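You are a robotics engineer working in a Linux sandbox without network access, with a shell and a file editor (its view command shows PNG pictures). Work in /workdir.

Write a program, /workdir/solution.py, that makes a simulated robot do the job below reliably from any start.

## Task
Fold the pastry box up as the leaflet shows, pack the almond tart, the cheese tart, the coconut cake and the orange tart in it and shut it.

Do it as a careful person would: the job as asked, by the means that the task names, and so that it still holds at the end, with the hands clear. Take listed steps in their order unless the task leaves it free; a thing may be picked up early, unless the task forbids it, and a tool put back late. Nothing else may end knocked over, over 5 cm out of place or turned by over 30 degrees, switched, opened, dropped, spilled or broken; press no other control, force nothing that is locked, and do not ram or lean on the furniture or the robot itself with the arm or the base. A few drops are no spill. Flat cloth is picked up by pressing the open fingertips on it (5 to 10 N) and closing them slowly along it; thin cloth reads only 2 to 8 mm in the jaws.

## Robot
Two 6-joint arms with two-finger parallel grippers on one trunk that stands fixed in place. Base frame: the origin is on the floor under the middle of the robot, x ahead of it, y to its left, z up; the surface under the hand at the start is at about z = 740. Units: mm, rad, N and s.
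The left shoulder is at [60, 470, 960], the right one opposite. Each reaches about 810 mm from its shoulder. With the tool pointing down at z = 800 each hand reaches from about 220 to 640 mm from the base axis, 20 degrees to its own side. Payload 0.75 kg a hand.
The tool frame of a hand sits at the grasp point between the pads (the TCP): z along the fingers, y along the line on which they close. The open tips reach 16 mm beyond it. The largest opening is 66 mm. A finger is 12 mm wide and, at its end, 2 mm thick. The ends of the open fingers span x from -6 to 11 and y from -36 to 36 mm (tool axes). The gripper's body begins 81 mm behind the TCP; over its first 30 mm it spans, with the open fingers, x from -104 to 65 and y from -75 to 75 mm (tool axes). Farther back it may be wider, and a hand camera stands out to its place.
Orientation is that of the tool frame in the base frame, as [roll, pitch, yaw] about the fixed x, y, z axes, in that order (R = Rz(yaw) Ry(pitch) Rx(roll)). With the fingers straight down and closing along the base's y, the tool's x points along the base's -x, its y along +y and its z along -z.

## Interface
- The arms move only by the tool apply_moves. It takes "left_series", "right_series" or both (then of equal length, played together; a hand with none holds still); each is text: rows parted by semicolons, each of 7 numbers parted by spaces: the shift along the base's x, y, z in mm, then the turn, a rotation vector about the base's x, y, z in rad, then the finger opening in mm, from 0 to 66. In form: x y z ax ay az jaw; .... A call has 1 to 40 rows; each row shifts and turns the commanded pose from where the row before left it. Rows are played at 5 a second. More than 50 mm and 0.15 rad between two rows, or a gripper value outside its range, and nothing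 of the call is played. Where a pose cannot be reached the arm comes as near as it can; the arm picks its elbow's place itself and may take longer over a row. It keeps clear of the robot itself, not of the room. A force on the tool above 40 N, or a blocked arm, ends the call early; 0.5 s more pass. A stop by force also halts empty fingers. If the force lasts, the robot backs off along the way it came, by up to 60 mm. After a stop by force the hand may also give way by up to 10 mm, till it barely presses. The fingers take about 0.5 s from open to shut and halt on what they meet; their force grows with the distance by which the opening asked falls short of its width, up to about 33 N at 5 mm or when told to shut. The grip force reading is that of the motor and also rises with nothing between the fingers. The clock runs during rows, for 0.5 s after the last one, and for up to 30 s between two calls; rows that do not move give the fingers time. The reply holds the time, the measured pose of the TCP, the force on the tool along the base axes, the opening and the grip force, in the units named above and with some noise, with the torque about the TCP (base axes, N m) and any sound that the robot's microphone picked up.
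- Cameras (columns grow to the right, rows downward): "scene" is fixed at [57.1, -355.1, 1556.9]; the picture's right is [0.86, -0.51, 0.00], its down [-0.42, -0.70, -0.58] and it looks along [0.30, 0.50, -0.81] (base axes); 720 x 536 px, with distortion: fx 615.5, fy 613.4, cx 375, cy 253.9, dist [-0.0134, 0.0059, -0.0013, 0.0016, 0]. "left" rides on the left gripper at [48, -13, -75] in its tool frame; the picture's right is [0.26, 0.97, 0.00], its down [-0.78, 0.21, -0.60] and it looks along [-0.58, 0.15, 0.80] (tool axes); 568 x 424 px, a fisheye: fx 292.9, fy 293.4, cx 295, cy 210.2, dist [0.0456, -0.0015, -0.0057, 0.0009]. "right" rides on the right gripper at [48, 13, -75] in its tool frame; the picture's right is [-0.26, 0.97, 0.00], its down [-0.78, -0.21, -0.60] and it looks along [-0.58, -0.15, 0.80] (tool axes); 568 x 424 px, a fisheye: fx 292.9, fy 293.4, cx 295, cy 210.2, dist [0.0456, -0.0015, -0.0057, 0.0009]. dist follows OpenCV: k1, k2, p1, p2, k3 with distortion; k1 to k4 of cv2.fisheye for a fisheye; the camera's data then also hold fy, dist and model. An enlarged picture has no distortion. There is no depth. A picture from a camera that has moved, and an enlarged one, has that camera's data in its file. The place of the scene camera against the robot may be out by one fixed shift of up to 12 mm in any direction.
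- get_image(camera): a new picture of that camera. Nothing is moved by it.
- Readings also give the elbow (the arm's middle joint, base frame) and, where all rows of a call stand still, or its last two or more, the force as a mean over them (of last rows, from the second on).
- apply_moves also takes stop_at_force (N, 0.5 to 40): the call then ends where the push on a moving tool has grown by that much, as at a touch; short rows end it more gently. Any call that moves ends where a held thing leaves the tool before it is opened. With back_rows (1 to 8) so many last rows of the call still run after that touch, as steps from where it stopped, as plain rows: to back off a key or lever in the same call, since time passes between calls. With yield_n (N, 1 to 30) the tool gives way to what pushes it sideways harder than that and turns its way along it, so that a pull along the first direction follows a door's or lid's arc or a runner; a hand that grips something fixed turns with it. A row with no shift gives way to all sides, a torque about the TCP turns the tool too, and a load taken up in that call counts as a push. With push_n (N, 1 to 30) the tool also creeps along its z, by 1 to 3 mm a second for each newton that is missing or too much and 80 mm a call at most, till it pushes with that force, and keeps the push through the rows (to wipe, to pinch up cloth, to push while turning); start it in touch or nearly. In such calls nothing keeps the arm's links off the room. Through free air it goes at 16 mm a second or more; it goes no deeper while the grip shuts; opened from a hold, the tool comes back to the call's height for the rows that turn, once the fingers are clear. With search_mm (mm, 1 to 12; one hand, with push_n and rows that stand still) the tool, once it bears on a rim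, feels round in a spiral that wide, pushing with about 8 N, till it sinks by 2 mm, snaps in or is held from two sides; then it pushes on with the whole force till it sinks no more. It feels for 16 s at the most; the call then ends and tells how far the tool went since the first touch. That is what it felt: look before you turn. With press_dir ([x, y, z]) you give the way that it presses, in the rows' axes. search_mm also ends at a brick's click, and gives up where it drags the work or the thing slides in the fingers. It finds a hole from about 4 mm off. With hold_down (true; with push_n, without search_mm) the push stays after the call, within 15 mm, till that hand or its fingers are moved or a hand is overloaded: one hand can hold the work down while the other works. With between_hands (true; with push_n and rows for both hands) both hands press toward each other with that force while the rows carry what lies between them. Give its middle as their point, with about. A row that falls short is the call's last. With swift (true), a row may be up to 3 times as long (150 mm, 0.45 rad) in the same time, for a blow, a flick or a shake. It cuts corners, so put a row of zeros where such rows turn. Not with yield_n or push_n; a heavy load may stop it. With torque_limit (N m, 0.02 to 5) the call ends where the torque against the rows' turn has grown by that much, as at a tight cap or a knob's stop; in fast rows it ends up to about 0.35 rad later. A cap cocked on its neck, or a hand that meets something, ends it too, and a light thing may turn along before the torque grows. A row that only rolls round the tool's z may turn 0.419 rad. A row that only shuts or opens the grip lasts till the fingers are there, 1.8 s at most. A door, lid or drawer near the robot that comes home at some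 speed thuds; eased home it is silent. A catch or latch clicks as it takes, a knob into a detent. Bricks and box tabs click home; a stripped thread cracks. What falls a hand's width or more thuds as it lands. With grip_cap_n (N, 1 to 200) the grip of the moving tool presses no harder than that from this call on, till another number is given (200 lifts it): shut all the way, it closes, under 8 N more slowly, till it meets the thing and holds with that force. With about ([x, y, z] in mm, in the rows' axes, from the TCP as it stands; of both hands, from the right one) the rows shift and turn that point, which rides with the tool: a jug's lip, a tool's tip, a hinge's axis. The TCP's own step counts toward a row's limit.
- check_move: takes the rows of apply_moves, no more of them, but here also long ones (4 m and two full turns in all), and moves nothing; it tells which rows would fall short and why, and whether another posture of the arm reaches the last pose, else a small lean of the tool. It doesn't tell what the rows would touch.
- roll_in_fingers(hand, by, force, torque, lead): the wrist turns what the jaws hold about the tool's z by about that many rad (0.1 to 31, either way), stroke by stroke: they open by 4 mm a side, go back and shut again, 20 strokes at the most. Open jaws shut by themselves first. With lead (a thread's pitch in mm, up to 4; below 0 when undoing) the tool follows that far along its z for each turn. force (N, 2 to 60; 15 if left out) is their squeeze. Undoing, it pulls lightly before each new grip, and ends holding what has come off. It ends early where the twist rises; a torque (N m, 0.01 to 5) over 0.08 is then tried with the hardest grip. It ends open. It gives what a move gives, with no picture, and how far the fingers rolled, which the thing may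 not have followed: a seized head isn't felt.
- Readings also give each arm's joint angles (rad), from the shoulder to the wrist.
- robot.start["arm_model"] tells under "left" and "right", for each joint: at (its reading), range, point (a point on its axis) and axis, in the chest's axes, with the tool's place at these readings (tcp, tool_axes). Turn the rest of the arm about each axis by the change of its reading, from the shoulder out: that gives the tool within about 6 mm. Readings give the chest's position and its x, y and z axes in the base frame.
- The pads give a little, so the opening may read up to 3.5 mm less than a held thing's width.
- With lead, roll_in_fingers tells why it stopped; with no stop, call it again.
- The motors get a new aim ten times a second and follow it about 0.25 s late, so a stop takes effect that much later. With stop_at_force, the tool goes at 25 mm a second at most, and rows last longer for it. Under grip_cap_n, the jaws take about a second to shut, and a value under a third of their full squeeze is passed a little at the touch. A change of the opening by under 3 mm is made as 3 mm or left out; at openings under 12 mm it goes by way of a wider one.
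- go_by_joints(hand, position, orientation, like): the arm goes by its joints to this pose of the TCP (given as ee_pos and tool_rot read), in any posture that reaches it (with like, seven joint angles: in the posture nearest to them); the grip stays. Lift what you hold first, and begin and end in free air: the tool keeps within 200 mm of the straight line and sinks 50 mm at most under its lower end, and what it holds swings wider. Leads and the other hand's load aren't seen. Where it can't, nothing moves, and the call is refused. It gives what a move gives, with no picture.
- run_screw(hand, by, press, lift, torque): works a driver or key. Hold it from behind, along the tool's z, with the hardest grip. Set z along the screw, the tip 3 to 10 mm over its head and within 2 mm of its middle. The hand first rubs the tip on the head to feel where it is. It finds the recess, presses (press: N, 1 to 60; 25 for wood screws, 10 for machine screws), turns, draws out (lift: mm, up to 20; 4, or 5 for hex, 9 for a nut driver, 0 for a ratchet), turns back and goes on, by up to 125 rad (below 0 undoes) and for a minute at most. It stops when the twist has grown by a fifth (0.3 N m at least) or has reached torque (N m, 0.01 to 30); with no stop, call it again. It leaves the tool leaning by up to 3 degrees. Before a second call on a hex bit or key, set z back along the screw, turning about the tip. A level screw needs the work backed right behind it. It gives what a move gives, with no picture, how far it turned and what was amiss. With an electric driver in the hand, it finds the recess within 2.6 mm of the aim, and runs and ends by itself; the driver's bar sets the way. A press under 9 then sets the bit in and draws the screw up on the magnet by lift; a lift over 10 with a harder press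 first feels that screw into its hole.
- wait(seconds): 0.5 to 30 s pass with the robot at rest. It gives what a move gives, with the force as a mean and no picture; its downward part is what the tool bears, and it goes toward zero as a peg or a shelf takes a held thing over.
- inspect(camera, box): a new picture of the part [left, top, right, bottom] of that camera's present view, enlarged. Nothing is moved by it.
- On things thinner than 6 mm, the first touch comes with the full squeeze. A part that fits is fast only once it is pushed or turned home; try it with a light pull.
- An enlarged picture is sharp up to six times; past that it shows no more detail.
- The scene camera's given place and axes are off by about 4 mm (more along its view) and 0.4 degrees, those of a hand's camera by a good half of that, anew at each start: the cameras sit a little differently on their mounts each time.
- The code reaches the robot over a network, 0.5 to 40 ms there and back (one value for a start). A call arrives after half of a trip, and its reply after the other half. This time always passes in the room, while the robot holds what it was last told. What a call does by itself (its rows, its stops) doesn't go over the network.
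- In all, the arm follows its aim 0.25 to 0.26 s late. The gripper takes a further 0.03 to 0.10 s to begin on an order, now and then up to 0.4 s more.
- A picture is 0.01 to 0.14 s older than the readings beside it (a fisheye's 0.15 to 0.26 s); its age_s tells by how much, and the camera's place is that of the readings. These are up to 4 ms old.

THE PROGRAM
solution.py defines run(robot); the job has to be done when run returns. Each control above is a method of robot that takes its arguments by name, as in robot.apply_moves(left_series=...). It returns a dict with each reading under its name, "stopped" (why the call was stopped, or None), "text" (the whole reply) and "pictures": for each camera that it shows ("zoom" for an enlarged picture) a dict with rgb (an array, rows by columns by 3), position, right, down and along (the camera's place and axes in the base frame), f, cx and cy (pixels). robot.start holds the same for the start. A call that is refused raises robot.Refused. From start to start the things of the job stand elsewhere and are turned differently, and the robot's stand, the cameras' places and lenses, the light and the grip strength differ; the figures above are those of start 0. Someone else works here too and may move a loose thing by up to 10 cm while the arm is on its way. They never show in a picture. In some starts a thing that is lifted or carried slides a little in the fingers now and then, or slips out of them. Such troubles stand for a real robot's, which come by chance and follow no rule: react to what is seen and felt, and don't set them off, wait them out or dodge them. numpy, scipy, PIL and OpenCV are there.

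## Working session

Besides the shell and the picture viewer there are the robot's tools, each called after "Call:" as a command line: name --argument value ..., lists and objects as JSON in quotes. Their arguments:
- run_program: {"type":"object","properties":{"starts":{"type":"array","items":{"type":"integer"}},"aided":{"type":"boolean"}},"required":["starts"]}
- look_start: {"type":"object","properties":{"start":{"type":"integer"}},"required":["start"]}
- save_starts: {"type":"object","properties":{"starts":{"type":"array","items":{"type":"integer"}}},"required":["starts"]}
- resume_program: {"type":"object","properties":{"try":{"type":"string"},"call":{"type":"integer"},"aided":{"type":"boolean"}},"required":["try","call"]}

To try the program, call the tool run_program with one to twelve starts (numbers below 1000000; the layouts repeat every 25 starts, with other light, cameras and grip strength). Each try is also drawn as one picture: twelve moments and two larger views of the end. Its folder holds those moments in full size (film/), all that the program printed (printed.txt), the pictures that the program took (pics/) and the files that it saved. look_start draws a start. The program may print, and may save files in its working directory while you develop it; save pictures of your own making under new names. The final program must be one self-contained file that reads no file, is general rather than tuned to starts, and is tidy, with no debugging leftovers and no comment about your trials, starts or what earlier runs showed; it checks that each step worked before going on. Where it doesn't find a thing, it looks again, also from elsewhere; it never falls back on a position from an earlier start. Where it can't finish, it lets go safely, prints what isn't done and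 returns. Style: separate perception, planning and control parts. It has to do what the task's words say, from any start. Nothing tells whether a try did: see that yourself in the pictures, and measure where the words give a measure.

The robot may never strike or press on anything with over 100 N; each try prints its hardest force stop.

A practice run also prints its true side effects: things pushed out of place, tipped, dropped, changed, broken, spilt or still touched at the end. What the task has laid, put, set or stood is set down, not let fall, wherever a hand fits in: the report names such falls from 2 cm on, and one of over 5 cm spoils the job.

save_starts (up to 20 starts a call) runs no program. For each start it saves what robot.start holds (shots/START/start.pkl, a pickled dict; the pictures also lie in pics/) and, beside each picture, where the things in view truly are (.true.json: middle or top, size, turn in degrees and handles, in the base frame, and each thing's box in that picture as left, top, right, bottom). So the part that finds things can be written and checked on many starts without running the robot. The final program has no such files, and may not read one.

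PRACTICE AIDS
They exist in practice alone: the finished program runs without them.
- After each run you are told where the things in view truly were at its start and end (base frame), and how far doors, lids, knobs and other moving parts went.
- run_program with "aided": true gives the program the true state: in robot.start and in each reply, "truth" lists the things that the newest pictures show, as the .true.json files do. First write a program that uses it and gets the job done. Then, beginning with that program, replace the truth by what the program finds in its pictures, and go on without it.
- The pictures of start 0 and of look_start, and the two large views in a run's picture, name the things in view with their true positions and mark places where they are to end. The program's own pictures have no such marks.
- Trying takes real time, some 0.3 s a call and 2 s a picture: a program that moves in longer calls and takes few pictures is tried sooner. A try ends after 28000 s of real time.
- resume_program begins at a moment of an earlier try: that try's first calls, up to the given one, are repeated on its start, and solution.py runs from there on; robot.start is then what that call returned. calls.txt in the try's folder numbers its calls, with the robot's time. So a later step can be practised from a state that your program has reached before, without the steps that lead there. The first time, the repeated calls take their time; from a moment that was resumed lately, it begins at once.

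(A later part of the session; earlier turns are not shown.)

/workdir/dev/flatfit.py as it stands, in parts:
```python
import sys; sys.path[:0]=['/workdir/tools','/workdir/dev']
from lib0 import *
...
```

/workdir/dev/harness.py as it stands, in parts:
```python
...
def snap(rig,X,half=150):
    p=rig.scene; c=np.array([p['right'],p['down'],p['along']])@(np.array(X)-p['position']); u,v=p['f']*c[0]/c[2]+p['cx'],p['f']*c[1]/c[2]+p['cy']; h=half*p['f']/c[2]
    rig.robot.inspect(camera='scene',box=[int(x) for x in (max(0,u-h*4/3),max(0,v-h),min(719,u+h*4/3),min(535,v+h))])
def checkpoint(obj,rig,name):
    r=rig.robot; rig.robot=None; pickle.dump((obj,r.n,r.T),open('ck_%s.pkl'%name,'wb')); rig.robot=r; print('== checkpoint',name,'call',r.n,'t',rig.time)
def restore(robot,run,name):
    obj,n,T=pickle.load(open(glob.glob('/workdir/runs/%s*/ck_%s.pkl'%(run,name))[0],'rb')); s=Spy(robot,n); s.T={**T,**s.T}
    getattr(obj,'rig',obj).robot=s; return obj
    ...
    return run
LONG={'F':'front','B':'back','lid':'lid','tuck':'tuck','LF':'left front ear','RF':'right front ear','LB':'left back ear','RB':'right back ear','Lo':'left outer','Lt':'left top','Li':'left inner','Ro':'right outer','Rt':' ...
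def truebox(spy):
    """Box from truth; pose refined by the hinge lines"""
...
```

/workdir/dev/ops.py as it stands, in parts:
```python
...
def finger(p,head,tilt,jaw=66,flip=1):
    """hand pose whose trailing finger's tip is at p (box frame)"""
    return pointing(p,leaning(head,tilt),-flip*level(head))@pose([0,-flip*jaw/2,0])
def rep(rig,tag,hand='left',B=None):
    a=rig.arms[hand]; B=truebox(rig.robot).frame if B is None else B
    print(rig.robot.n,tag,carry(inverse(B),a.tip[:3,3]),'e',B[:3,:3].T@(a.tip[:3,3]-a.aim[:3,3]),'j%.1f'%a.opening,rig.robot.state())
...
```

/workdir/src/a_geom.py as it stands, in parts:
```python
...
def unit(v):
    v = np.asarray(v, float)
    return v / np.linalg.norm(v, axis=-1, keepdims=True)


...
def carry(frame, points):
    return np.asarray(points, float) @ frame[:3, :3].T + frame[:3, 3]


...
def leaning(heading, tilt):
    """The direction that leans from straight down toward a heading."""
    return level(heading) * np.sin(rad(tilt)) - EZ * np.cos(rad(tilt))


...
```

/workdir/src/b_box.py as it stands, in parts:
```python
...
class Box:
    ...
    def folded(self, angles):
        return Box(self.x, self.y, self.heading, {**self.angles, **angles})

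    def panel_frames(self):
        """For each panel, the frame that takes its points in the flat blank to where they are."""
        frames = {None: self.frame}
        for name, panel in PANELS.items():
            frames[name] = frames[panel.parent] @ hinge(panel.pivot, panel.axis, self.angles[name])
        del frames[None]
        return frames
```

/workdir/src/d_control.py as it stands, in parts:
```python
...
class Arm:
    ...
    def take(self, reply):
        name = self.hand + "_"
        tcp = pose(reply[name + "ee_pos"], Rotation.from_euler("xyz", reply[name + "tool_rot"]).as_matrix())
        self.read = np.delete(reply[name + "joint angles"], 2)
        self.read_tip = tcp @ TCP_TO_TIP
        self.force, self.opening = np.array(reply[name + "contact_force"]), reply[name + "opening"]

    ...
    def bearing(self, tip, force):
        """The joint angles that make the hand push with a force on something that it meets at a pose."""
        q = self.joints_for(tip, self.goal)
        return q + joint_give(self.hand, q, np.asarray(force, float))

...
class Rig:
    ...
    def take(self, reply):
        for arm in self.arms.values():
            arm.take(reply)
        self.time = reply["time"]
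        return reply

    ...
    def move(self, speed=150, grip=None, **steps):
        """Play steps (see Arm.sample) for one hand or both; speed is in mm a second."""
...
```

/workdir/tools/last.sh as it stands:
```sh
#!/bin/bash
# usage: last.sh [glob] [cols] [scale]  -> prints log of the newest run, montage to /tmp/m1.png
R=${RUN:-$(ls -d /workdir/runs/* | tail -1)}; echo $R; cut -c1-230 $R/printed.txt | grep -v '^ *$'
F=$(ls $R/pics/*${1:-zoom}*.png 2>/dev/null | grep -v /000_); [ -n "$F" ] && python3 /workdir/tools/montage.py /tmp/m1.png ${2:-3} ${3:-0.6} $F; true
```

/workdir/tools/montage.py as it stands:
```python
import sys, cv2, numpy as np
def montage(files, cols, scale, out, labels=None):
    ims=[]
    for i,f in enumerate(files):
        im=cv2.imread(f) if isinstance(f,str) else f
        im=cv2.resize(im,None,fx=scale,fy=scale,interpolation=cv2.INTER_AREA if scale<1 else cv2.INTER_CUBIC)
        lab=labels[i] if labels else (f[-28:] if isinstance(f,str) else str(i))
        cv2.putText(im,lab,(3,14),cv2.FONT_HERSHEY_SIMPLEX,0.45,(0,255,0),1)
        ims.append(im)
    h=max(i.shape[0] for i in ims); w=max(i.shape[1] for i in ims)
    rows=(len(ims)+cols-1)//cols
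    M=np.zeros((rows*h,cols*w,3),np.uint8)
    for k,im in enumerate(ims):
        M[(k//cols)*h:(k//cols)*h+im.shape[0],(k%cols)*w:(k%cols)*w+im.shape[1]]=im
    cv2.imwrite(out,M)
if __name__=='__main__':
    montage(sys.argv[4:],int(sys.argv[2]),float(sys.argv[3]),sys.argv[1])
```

```bash
cd /workdir; tools/last.sh zoom 2 0.8
```

```text
/workdir/runs/023_start3
54 hold [  -7.3 -125.6    3. ] e [ 6.7 27.6 49.2] j66.0 box [377, 276, 742] -13 t0 F=81.4 B=83.1? LF=3.3 RF=-1.5 LB=4.2? RB=-3.7
[[ -7.4  45.   90.6  40.2  68.8  48.7]
 [ -8.7  41.2  99.1  41.9  65.   45.7]
 [ -7.7  36.2 109.1  45.6  57.4  45.4]
 [  1.9  24.  130.8  73.4  28.3  55.6]
 [ 16.5  20.6 135.5 110.6   7.8  58.5]
 [ 24.4  21.8 132.7  48.4  -4.4 141.3]]
56 push [ 75.2 139.4  16.1] e [-1.   2.2  0.1] j0.0 box [377, 276, 742] -13 t0 F=81.3? B=83.1? LF=3.3? RF=-1.5 LB=11.9 RB=-3.7
57 push [ 50.2 136.2  15.5] e [ 0.3  0.9 -0.5] j0.0 box [377, 276, 742] -13 t0 F=81.3? B=83.1? LF=3.3? RF=-1.5 LB=32.4 RB=-3.7
58 push [ 30.1 125.1  15.4] e [ 0.6  3.9 -0.6] j0.0 box [377, 276, 742] -13 t0 F=81.3? B=83.1? LF=3.3 RF=-1.5 LB=53.5 RB=-3.7
59 push [21.7 93.7 17.1] e [1.4 3.3 1.1] j0.0 box [377, 276, 742] -13 t0 F=81.3? B=83.1? LF=3.3 RF=-1.5 LB=93.8 RB=-3.7
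60 push [26.4 71.5 16.5] e [-1.   3.6  0.5] j0.0 box [377, 276, 742] -13 t0 F=81.3? B=78.4 LF=3.3 RF=-1.5 LB=122.1 RB=-3.7
61 push [43.6 53.6 18.2] e [2.7 0.3 2.2] j0.0 box [377, 276, 742] -13 t0 F=81.3 B=74.9 LF=3.3? RF=-1.5 LB=153.9 RB=-3.7
63 held [44.5 53.6 18.2] e [ 3.6 -0.1  2.2] j0.0 box [377, 275, 742] -13 t0 F=81.3 B=74.7 LF=3.3? RF=-1.5 LB=155.1 RB=-3.7
64 free [-22.  139.3 118.2] e [-1.  -0.2  0.4] j0.0 box [377, 275, 742] -13 t0 F=81.3? B=74.7? LF=3.3 RF=-1.5 LB=92.5 RB=-3.7
67 grip [-69.6 123.   38.9] e [-2.2 -1.2  0.4] j1.9 box [377, 275, 741] -13 t0 F=81.3? B=74.7? LF=3.8 RF=-4.3 LB=92.5 RB=-3.7
68 50 [-45.7 111.2  40.6] e [-1.  -1.1  0.5] j1.9 box [378, 274, 742] -13 t0 F=81.3? B=74.7? LF=49.7 RF=-4.4 LB=92.5 RB=-3.7
69 100 [-38.   84.5  42.5] e [-1.  -0.5  1.9] j1.9 box [378, 274, 742] -13 t0 F=86 B=74.7? LF=98.8 RF=-4.4 LB=92.5 RB=-3.7
70 125 [-43.4  70.9  41.4] e [-1.  -0.5  1.2] j1.9 box [378, 274, 742] -13 t0 F=85.6 B=74.7? LF=124 RF=-4.1 LB=92.5 RB=-3.7
71 150 [-54.   60.8  40.3] e [-0.8 -0.4  0.8] j1.9 box [378, 274, 742] -13 t0 F=85.5 B=74.7? LF=148.5 RF=-3.9 LB=92.5 RB=-3.7
72 held [-54.6  60.9  40.6] e [-1.5 -0.6  1.1] j1.9 box [377, 274, 742] -13 t0 F=85 B=74.7? LF=148.9 RF=-3.7 LB=92.5 RB=-3.7
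73 free [-43.4  90.6 120.8] e [-1.4 -0.3  0.3] j25.1 box [377, 274, 742] -13 t0 F=83.3 B=74.7? LF=88.6 RF=-2.5 LB=92.5 RB=-3.7
77 prise [  0.9 149.5  58.1] e [-2.1  6.6  1. ] j64.0 box [377, 274, 742] -13 t0 F=83.3? B=74.7? LF=88.6 RF=-2 LB=92.5 RB=-3.7 Lo=15.2 Lt=25.3 Li=19.5
78 free [ -0.  208.5  62.4] e [-0.5  0.8  0.5] j63.6 box [377, 274, 742] -13 t0 F=83.3? B=74.7? LF=88.6 RF=-1.8 LB=92.4 RB=-3.7 Lt=7.9 Li=5.6
== checkpoint a call 79 t 211.5
```

```bash
cd /workdir
cat > solution.py <<'EOF'
import sys; sys.path.insert(0,'/workdir/dev')
from ops import *
@guarded
def run(robot):
    rig=restore(robot,'023','a'); L,R=rig.arms['left'],rig.arms['right']
    b=truebox(rig.robot); B=b.frame
    f=lambda y,z,t,j=66: B@finger([-8,y,z],-90,t,j)
    rig.move(left=[f(232,25,42),f(230,4,42),f(205,4,42)],speed=100); rep(rig,'under')
    for w in ((195,38,42),(176,70,42),(147,93,42),(110,92,42),(75,80,35),(50,62,25),(52,38,15)):
        rig.move(left=[f(*w)],speed=100); rep(rig,w)
        if w[0] in(110,50,52): snap(rig,carry(B,[0,70,40]),110)
    checkpoint(rig,rig,'a')
    rig.take(rig.robot.wait(seconds=3))
    rig.move(left=[f(50,62,25),f(75,85,35),f(90,125,42)],speed=100); rep(rig,'free'); snap(rig,carry(B,[0,70,40]),110)
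    checkpoint(rig,rig,'b')
EOF
```

```text
(no output)
```

Call:
resume_program --try "023_start3" --call 79 --aided true

```text
start 3: the program ran to its end; ended at 221 s after 10 calls; force stops 1, the hardest at 49 N; side effects: pastry box right side is still touched; pastry box left inner is still touched; picture: runs/024_start3/film.png
truly, at the start (base frame, mm): pastry box middle [356.0, 138.0, 741.0], turned -75.0 degrees; almond tart middle [341.0, -297.0, 755.0], turned 82.0 degrees; pastry box inside top [360.0, 139.0, 743.0], turned -75.0 degrees; cheese tart middle [430.0, -310.0, 755.0], turned 122.0 degrees; coconut cake middle [355.0, -198.0, 755.0], turned 162.0 degrees; orange tart middle [444.0, -211.0, 755.0], turned -158.0 degrees; small baking tray middle [392.0, -254.0, 745.0], turned -8.0 degrees; red staff t-shirt middle [438.0, -487.0, 784.0], its own corners (two of the hem, then the upper outer ends) [[429.0, -393.0, 744.0], [457.0, -497.0, 742.0], [308.0, -406.0, 752.0], [497.0, -417.0, 741.0]], the middle of its top edge [405.0, -598.0, 745.0], 12% lying open; pastry box right front ear middle [293.0, -3.0, 741.0], turned to -0.0 degrees (shut 90.0, open 0.0); pastry box front wall middle [262.0, 113.0, 741.0], turned to 0.0 degrees (shut 90.0, open 0.0); pastry box right outer wall middle [387.0, 18.0, 741.0], turned to 0.0 degrees (shut 90.0, open 0.0); pastry box right wall top middle [396.0, -15.0, 741.0], turned to 0.0 degrees (shut 90.0, open 0.0); pastry box right inner wall middle [404.0, -47.0, 741.0], turned to 0.0 degrees (shut 90.0, open 0.0); pastry box right back ear middle [479.0, 46.0, 741.0], turned to 0.0 degrees (shut 90.0, open 0.0); pastry box left front ear middle [233.0, 229.0, 741.0], turned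 to -0.0 degrees (shut 90.0, open 0.0); pastry box back wall middle [450.0, 162.0, 741.0], turned to -0.0 degrees (shut 90.0, open 0.0)
truly, at the end (base frame, mm): pastry box middle [377.0, 273.0, 741.0], turned -103.0 degrees; almond tart middle [341.0, -297.0, 755.0], turned 82.0 degrees; pastry box inside top [381.0, 272.0, 743.0], turned -103.0 degrees; cheese tart middle [430.0, -310.0, 755.0], turned 122.0 degrees; coconut cake middle [355.0, -198.0, 755.0], turned 162.0 degrees; orange tart middle [444.0, -211.0, 755.0], turned -158.0 degrees; pastry box right outer wall middle [349.0, 153.0, 741.0], turned to -0.0 degrees (shut 90.0, open 0.0); pastry box left inner wall middle [391.0, 330.0, 803.0], turned to 73.2 degrees (shut 90.0, open 0.0); pastry box right wall top middle [341.0, 120.0, 742.0], turned to 0.3 degrees (shut 90.0, open 0.0); pastry box left wall top middle [398.0, 360.0, 806.0], turned to 24.7 degrees (shut 90.0, open 0.0); pastry box right inner wall middle [333.0, 87.0, 742.0], turned to 0.2 degrees (shut 90.0, open 0.0); pastry box right front ear middle [280.0, 173.0, 770.0], turned to -1.5 degrees (shut 90.0, open 0.0); pastry box left outer wall middle [399.0, 363.0, 772.0], turned to 92.2 degrees (shut 90.0, open 0.0); pastry box left front ear middle [356.0, 363.0, 775.0], turned to 104.2 degrees (shut 90.0, open 0.0); pastry box left back ear middle [443.0, 346.0, 778.0], turned to 96.7 degrees (shut 90.0, open 0.0); pastry box right back ear middle [425.0, 139.0, 769.0], turned to -3.7 degrees (shut 90.0, open 0.0)
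truly, parts that move: pastry box right front ear turns from 90 (shut) to 0 (open) degrees: -0 at the start, -4.4 to -0 on the way, -1.5 at the end; pastry box front wall turns from 90 (shut) to 0 (open) degrees: 0 at the start, 0 to 86 on the way, 83.3 at the end; pastry box right outer wall turns from 90 (shut) to 0 (open) degrees: 0 at the start, 0 to 2 on the way, -0 at the end; pastry box right wall top turns from 90 (shut) to 0 (open) degrees: 0 at the start, -0.2 to 0.3 on the way, 0.3 at the end; pastry box right inner wall turns from 90 (shut) to 0 (open) degrees: 0 at the start, -0.1 to 0.2 on the way, 0.2 at the end; pastry box right back ear turns from 90 (shut) to 0 (open) degrees: 0 at the start, -3.7 to 0 on the way, -3.7 at the end; pastry box left front ear turns from 90 (shut) to 0 (open) degrees: -0 at the start, -0 to 148.9 on the way, 104.2 at the end; pastry box back wall turns from 90 (shut) to 0 (open) degrees: -0 at the start, -0 to 78.4 on the way, 74.7 at the end
```

```bash
cd /workdir; tools/last.sh zoom 3 0.7
```

```text
/workdir/runs/024_start3
80 under [ -7.7 182.7  27.4] e [0.3 2.2 1.3] j63.8 box [377, 274, 742] -13 t0 F=83.3? B=74.7? LF=88.6 RF=-1.7 LB=92.4 RB=-3.7 Lt=8.8 Li=6.2
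81 (195, 38, 42) [ -8.8 173.   60.3] e [-0.7  2.1  0.2] j63.8 box [377, 274, 745] -13 t2 F=83.3? B=74.7? LF=88.6 RF=-1.8 LB=92.4 RB=-3.7 Lo=8.8 Lt=12.8 Li=9 Ro=2
82 (176, 70, 42) [ -8.8 153.2  93.1] e [-1.   1.2  1. ] j63.9 box [377, 274, 745] -13 t2 F=83.3? B=74.7? LF=88.6 RF=-1.8 LB=92.4 RB=-3.7 Lo=24.3 Lt=17.3 Li=12.3 Ro=2
83 (147, 93, 42) [ -8.8 126.1 116.9] e [-0.9  3.1  1.9] j63.8 box [377, 274, 744] -13 t2 F=83.3? B=74.7? LF=88.6 RF=-1.8 LB=92.4 RB=-3.7 Lo=43.9 Lt=18.1 Li=12.9 Ro=1.8
84 (110, 92, 42) [-10.1  88.2 114.9] e [-2.1  2.7  0.8] j63.8 box [377, 274, 742] -13 t0 F=83.3? B=74.7? LF=88.6 RF=-1.6 LB=92.4 RB=-3.7 Lo=70 Lt=16.2 Li=11.5
86 (75, 80, 35) [ -8.5  52.8 101. ] e [-0.4  4.9  2. ] j63.6 box [377, 274, 741] -13 t0 F=83.3? B=74.7? LF=106.2 RF=-1.5 LB=97.2 RB=-3.7 Lo=92.4 Lt=19.8 Li=12.4
87 (50, 62, 25) [-5.  36.8 81.7] e [ 3.1 16.5  5.7] j63.8 box [377, 274, 741] -13 t0 F=83.3? B=74.7? LF=119.9 RF=-1.5 LB=100.6 RB=-3.7 Lo=93.5 Lt=32.8 Li=57.3
  call 89 NOTE stopped in row 2 (left hand): the force on the tool passed its limit at 49 N (the readings are from after the stop); the commanded pose is now the measured one ['stops so far: 1, the hardest at 49 N', 'stopped in ro
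Traceback (most recent call last):
  File "/workdir/dev/harness.py", line 45, in run
    try: f(robot)
         ~^^^^^^^
  File "solution.py", line 10, in run
    rig.move(left=[f(*w)],speed=100); rep(rig,w)
    ~~~~~~~~^^^^^^^^^^^^^^^^^^^^^^^^
  File "/workdir/dev/harness.py", line 67, in _logged
    try: return _move(self,*a,**k)
                ~~~~~^^^^^^^^^^^^^
  File "/workdir/src/d_control.py", line 130, in move
    raise Failed(f"a move ended early: {reply['stopped']}")
harness.Failed: a move ended early: stopped in row 2 (left hand): the force on the tool passed its limit at 49 N (the readings are from after the stop); the commanded pose is now the measured one
```

View /tmp/m1.png

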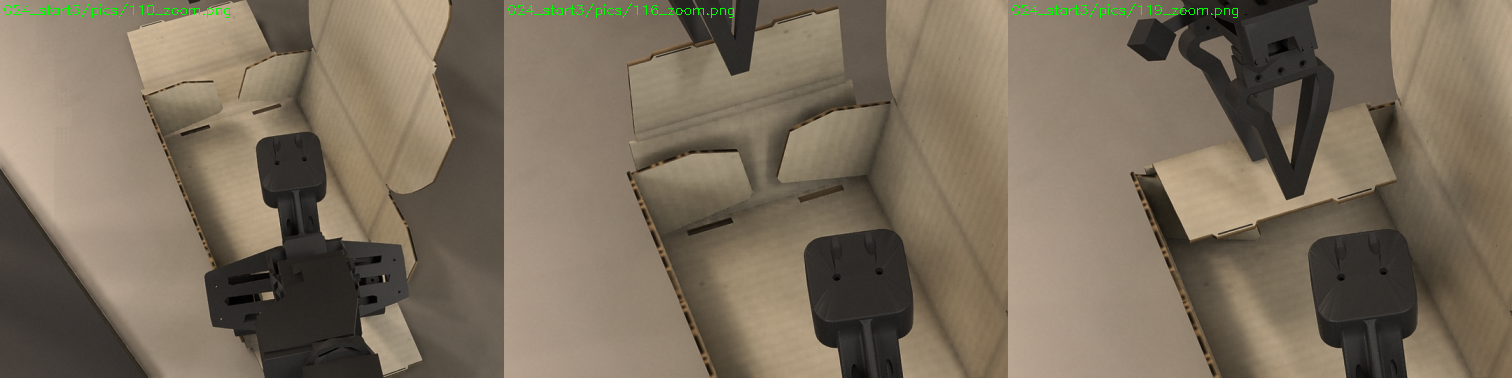

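```bash
cd /workdir
cat > solution.py <<'EOF'
import sys; sys.path.insert(0,'/workdir/dev')
from ops import *
@guarded
def run(robot):
    rig=restore(robot,'023','a'); L,R=rig.arms['left'],rig.arms['right']
    b=truebox(rig.robot); B=b.frame; O=Box(0,0,0)
    f=lambda p,t,j=66: B@finger(p,-90,t,j)
    def at(outer,total,y,z=0): return carry(O.folded({'left outer':outer,'left top':total/2,'left inner':total/2}).panel_frames()['left inner'],[-8,y,z])
    d=leaning(-90,12)*12
    rig.move(left=[f([-8,230,25],12),f([-8,228,2],12)],speed=100)
    for t in (13,30,50,65,78):
        rig.move(left=[L.bearing(f(at(0,t,219.8)+d,12),B[:3,:3]@unit(at(0,t,161)-at(0,t,219))*3)],speed=100); rep(rig,t)
    for t in (100,120,140,160):
        rig.move(left=[f(at(0,t-10,207,-1),12),f(at(0,t,207,-1),12)],speed=100); rep(rig,t)
    snap(rig,carry(B,[0,100,40]),110)
    rig.take(rig.robot.wait(seconds=6))
    rig.move(left=[f(at(0,t,207,-1),12) for t in (130,100,70)],speed=100); rep(rig,'free')
    checkpoint(rig,rig,'a')
    rig.move(left=[f(at(0,88,166,-6),20)],speed=100)
    for o in (0,20,40,60,80):
        p=at(o,92,166); rig.move(left=[L.bearing(f(p,20),B[:3,:3]@unit([-8,93,0]-p)*3)],speed=100); rep(rig,o)
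    snap(rig,carry(B,[0,100,40]),110)
    rig.move(left=[f(at(60,92,166),20),f(at(40,92,166),20),f(at(40,92,166,-15),20)]); rep(rig,'free')
    snap(rig,carry(B,[0,100,40]),110)
    checkpoint(rig,rig,'b')
EOF
```

```text
(no output)
```

Call:
resume_program --try "023_start3" --call 79 --aided true

```text
start 3: the program ran to its end; ended at 213 s after 1 calls; force stops 0; side effects: pastry box right side is still touched; pastry box right front ear is still touched; picture: runs/025_start3/film.png
truly, at the start (base frame, mm): pastry box middle [356.0, 138.0, 741.0], turned -75.0 degrees; almond tart middle [341.0, -297.0, 755.0], turned 82.0 degrees; pastry box inside top [360.0, 139.0, 743.0], turned -75.0 degrees; cheese tart middle [430.0, -310.0, 755.0], turned 122.0 degrees; coconut cake middle [355.0, -198.0, 755.0], turned 162.0 degrees; orange tart middle [444.0, -211.0, 755.0], turned -158.0 degrees; small baking tray middle [392.0, -254.0, 745.0], turned -8.0 degrees; red staff t-shirt middle [438.0, -487.0, 784.0], its own corners (two of the hem, then the upper outer ends) [[429.0, -393.0, 744.0], [457.0, -497.0, 742.0], [308.0, -406.0, 752.0], [497.0, -417.0, 741.0]], the middle of its top edge [405.0, -598.0, 745.0], 12% lying open; pastry box right front ear middle [293.0, -3.0, 741.0], turned to -0.0 degrees (shut 90.0, open 0.0); pastry box front wall middle [262.0, 113.0, 741.0], turned to 0.0 degrees (shut 90.0, open 0.0); pastry box right outer wall middle [387.0, 18.0, 741.0], turned to 0.0 degrees (shut 90.0, open 0.0); pastry box right wall top middle [396.0, -15.0, 741.0], turned to 0.0 degrees (shut 90.0, open 0.0); pastry box right inner wall middle [404.0, -47.0, 741.0], turned to 0.0 degrees (shut 90.0, open 0.0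); pastry box right back ear middle [479.0, 46.0, 741.0], turned to 0.0 degrees (shut 90.0, open 0.0); pastry box left front ear middle [233.0, 229.0, 741.0], turned to -0.0 degrees (shut 90.0, open 0.0); pastry box back wall middle [450.0, 162.0, 741.0], turned to -0.0 degrees (shut 90.0, open 0.0)
truly, at the end (base frame, mm): pastry box middle [377.0, 274.0, 742.0], turned -103.0 degrees; almond tart middle [341.0, -297.0, 755.0], turned 82.0 degrees; pastry box inside top [381.0, 273.0, 743.0], turned -103.0 degrees; cheese tart middle [430.0, -310.0, 755.0], turned 122.0 degrees; coconut cake middle [355.0, -198.0, 755.0], turned 162.0 degrees; orange tart middle [444.0, -211.0, 755.0], turned -158.0 degrees; pastry box left inner wall middle [421.0, 459.0, 749.0], turned to 5.6 degrees (shut 90.0, open 0.0); pastry box right outer wall middle [349.0, 153.0, 741.0], turned to -0.0 degrees (shut 90.0, open 0.0); pastry box right wall top middle [341.0, 120.0, 741.0], turned to 0.3 degrees (shut 90.0, open 0.0); pastry box left wall top middle [414.0, 427.0, 742.0], turned to 7.9 degrees (shut 90.0, open 0.0); pastry box right inner wall middle [333.0, 88.0, 742.0], turned to 0.2 degrees (shut 90.0, open 0.0); pastry box right front ear middle [280.0, 174.0, 770.0], turned to -1.8 degrees (shut 90.0, open 0.0); pastry box left outer wall middle [406.0, 394.0, 742.0], turned to -0.1 degrees (shut 90.0, open 0.0); pastry box right back ear middle [425.0, 139.0, 769.0], turned to -3.7 degrees (shut 90.0, open 0.0); pastry box left front ear middle [358.0, 371.0, 775.0], turned to 88.6 degrees (shut 90.0, open 0.0); pastry box left back ear middle [443.0, 349.0, 778.0], turned to 92.4 degrees (shut 90.0, open 0.0)
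truly, parts that move: pastry box right front ear turns from 90 (shut) to 0 (open) degrees: -0 at the start, -1.8 to -0 on the way, -1.8 at the end; pastry box front wall turns from 90 (shut) to 0 (open) degrees: 0 at the start, 0 to 0 on the way, 0 at the end; pastry box right outer wall turns from 90 (shut) to 0 (open) degrees: 0 at the start, 0 to 0 on the way, -0 at the end; pastry box right wall top turns from 90 (shut) to 0 (open) degrees: 0 at the start, 0 to 0.3 on the way, 0.3 at the end; pastry box right inner wall turns from 90 (shut) to 0 (open) degrees: 0 at the start, 0 to 0.2 on the way, 0.2 at the end; pastry box right back ear turns from 90 (shut) to 0 (open) degrees: 0 at the start, -3.7 to 0 on the way, -3.7 at the end; pastry box left front ear turns from 90 (shut) to 0 (open) degrees: -0 at the start, -0 to 88.6 on the way, 88.6 at the end; pastry box back wall turns from 90 (shut) to 0 (open) degrees: -0 at the start, -0 to -0 on the way, -0 at the end
```

```bash
cd /workdir; tools/last.sh zoom 2 0.6
```

```text
/workdir/runs/025_start3
Traceback (most recent call last):
  File "/workdir/dev/harness.py", line 45, in run
    try: f(robot)
         ~^^^^^^^
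  File "solution.py", line 12, in run
    rig.move(left=[L.bearing(f(at(0,t,219.8)+d,12),B[:3,:3]@unit(at(0,t,161)-at(0,t,219))*3)],speed=100); rep(rig,t)
                   ~~~~~~~~~^^^^^^^^^^^^^^^^^^^^^^^^^^^^^^^^^^^^^^^^^^^^^^^^^^^^^^^^^^^^^^^^
  File "/workdir/src/d_control.py", line 44, in bearing
    q = self.joints_for(tip, self.goal)
  File "/workdir/src/d_control.py", line 36, in joints_for
    q = backward(self.hand, shifted(tip, self.trim), None if like is None else like + self.offsets)
  File "/workdir/src/a_geom.py", line 125, in backward
    raise Unreachable(f"the {hand} arm is too short for {np.round(tip[:3, 3])}")
harness.Unreachable: the left arm is too short for [ 412.  455. 1489.]
```

```bash
cd /workdir; ls; ls src dev tools; cat solution.py
```

```text
dev
pics
runs
shots
solution.py
src
start0
tools
dev:
__pycache__
calfit.py
clear.py
e1.py
flatfit.py
harness.py
lib0.py
ops.py

src:
a_geom.py
b_box.py
d_control.py

tools:
common.py
last.sh
montage.py
import sys; sys.path.insert(0,'/workdir/dev')
from ops import *
@guarded
def run(robot):
    rig=restore(robot,'023','a'); L,R=rig.arms['left'],rig.arms['right']
    b=truebox(rig.robot); B=b.frame; O=Box(0,0,0)
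    f=lambda p,t,j=66: B@finger(p,-90,t,j)
    def at(outer,total,y,z=0): return carry(O.folded({'left outer':outer,'left top':total/2,'left inner':total/2}).panel_frames()['left inner'],[-8,y,z])
    d=leaning(-90,12)*12
    rig.move(left=[f([-8,230,25],12),f([-8,228,2],12)],speed=100)
    for t in (13,30,50,65,78):
        rig.move(left=[L.bearing(f(at(0,t,219.8)+d,12),B[:3,:3]@unit(at(0,t,161)-at(0,t,219))*3)],speed=100); rep(rig,t)
    for t in (100,120,140,160):
        rig.move(left=[f(at(0,t-10,207,-1),12),f(at(0,t,207,-1),12)],speed=100); rep(rig,t)
    snap(rig,carry(B,[0,100,40]),110)
    rig.take(rig.robot.wait(seconds=6))
    rig.move(left=[f(at(0,t,207,-1),12) for t in (130,100,70)],speed=100); rep(rig,'free')
    checkpoint(rig,rig,'a')
    rig.move(left=[f(at(0,88,166,-6),20)],speed=100)
    for o in (0,20,40,60,80):
        p=at(o,92,166); rig.move(left=[L.bearing(f(p,20),B[:3,:3]@unit([-8,93,0]-p)*3)],speed=100); rep(rig,o)
    snap(rig,carry(B,[0,100,40]),110)
    rig.move(left=[f(at(60,92,166),20),f(at(40,92,166),20),f(at(40,92,166,-15),20)]); rep(rig,'free')
    snap(rig,carry(B,[0,100,40]),110)
    checkpoint(rig,rig,'b')
```

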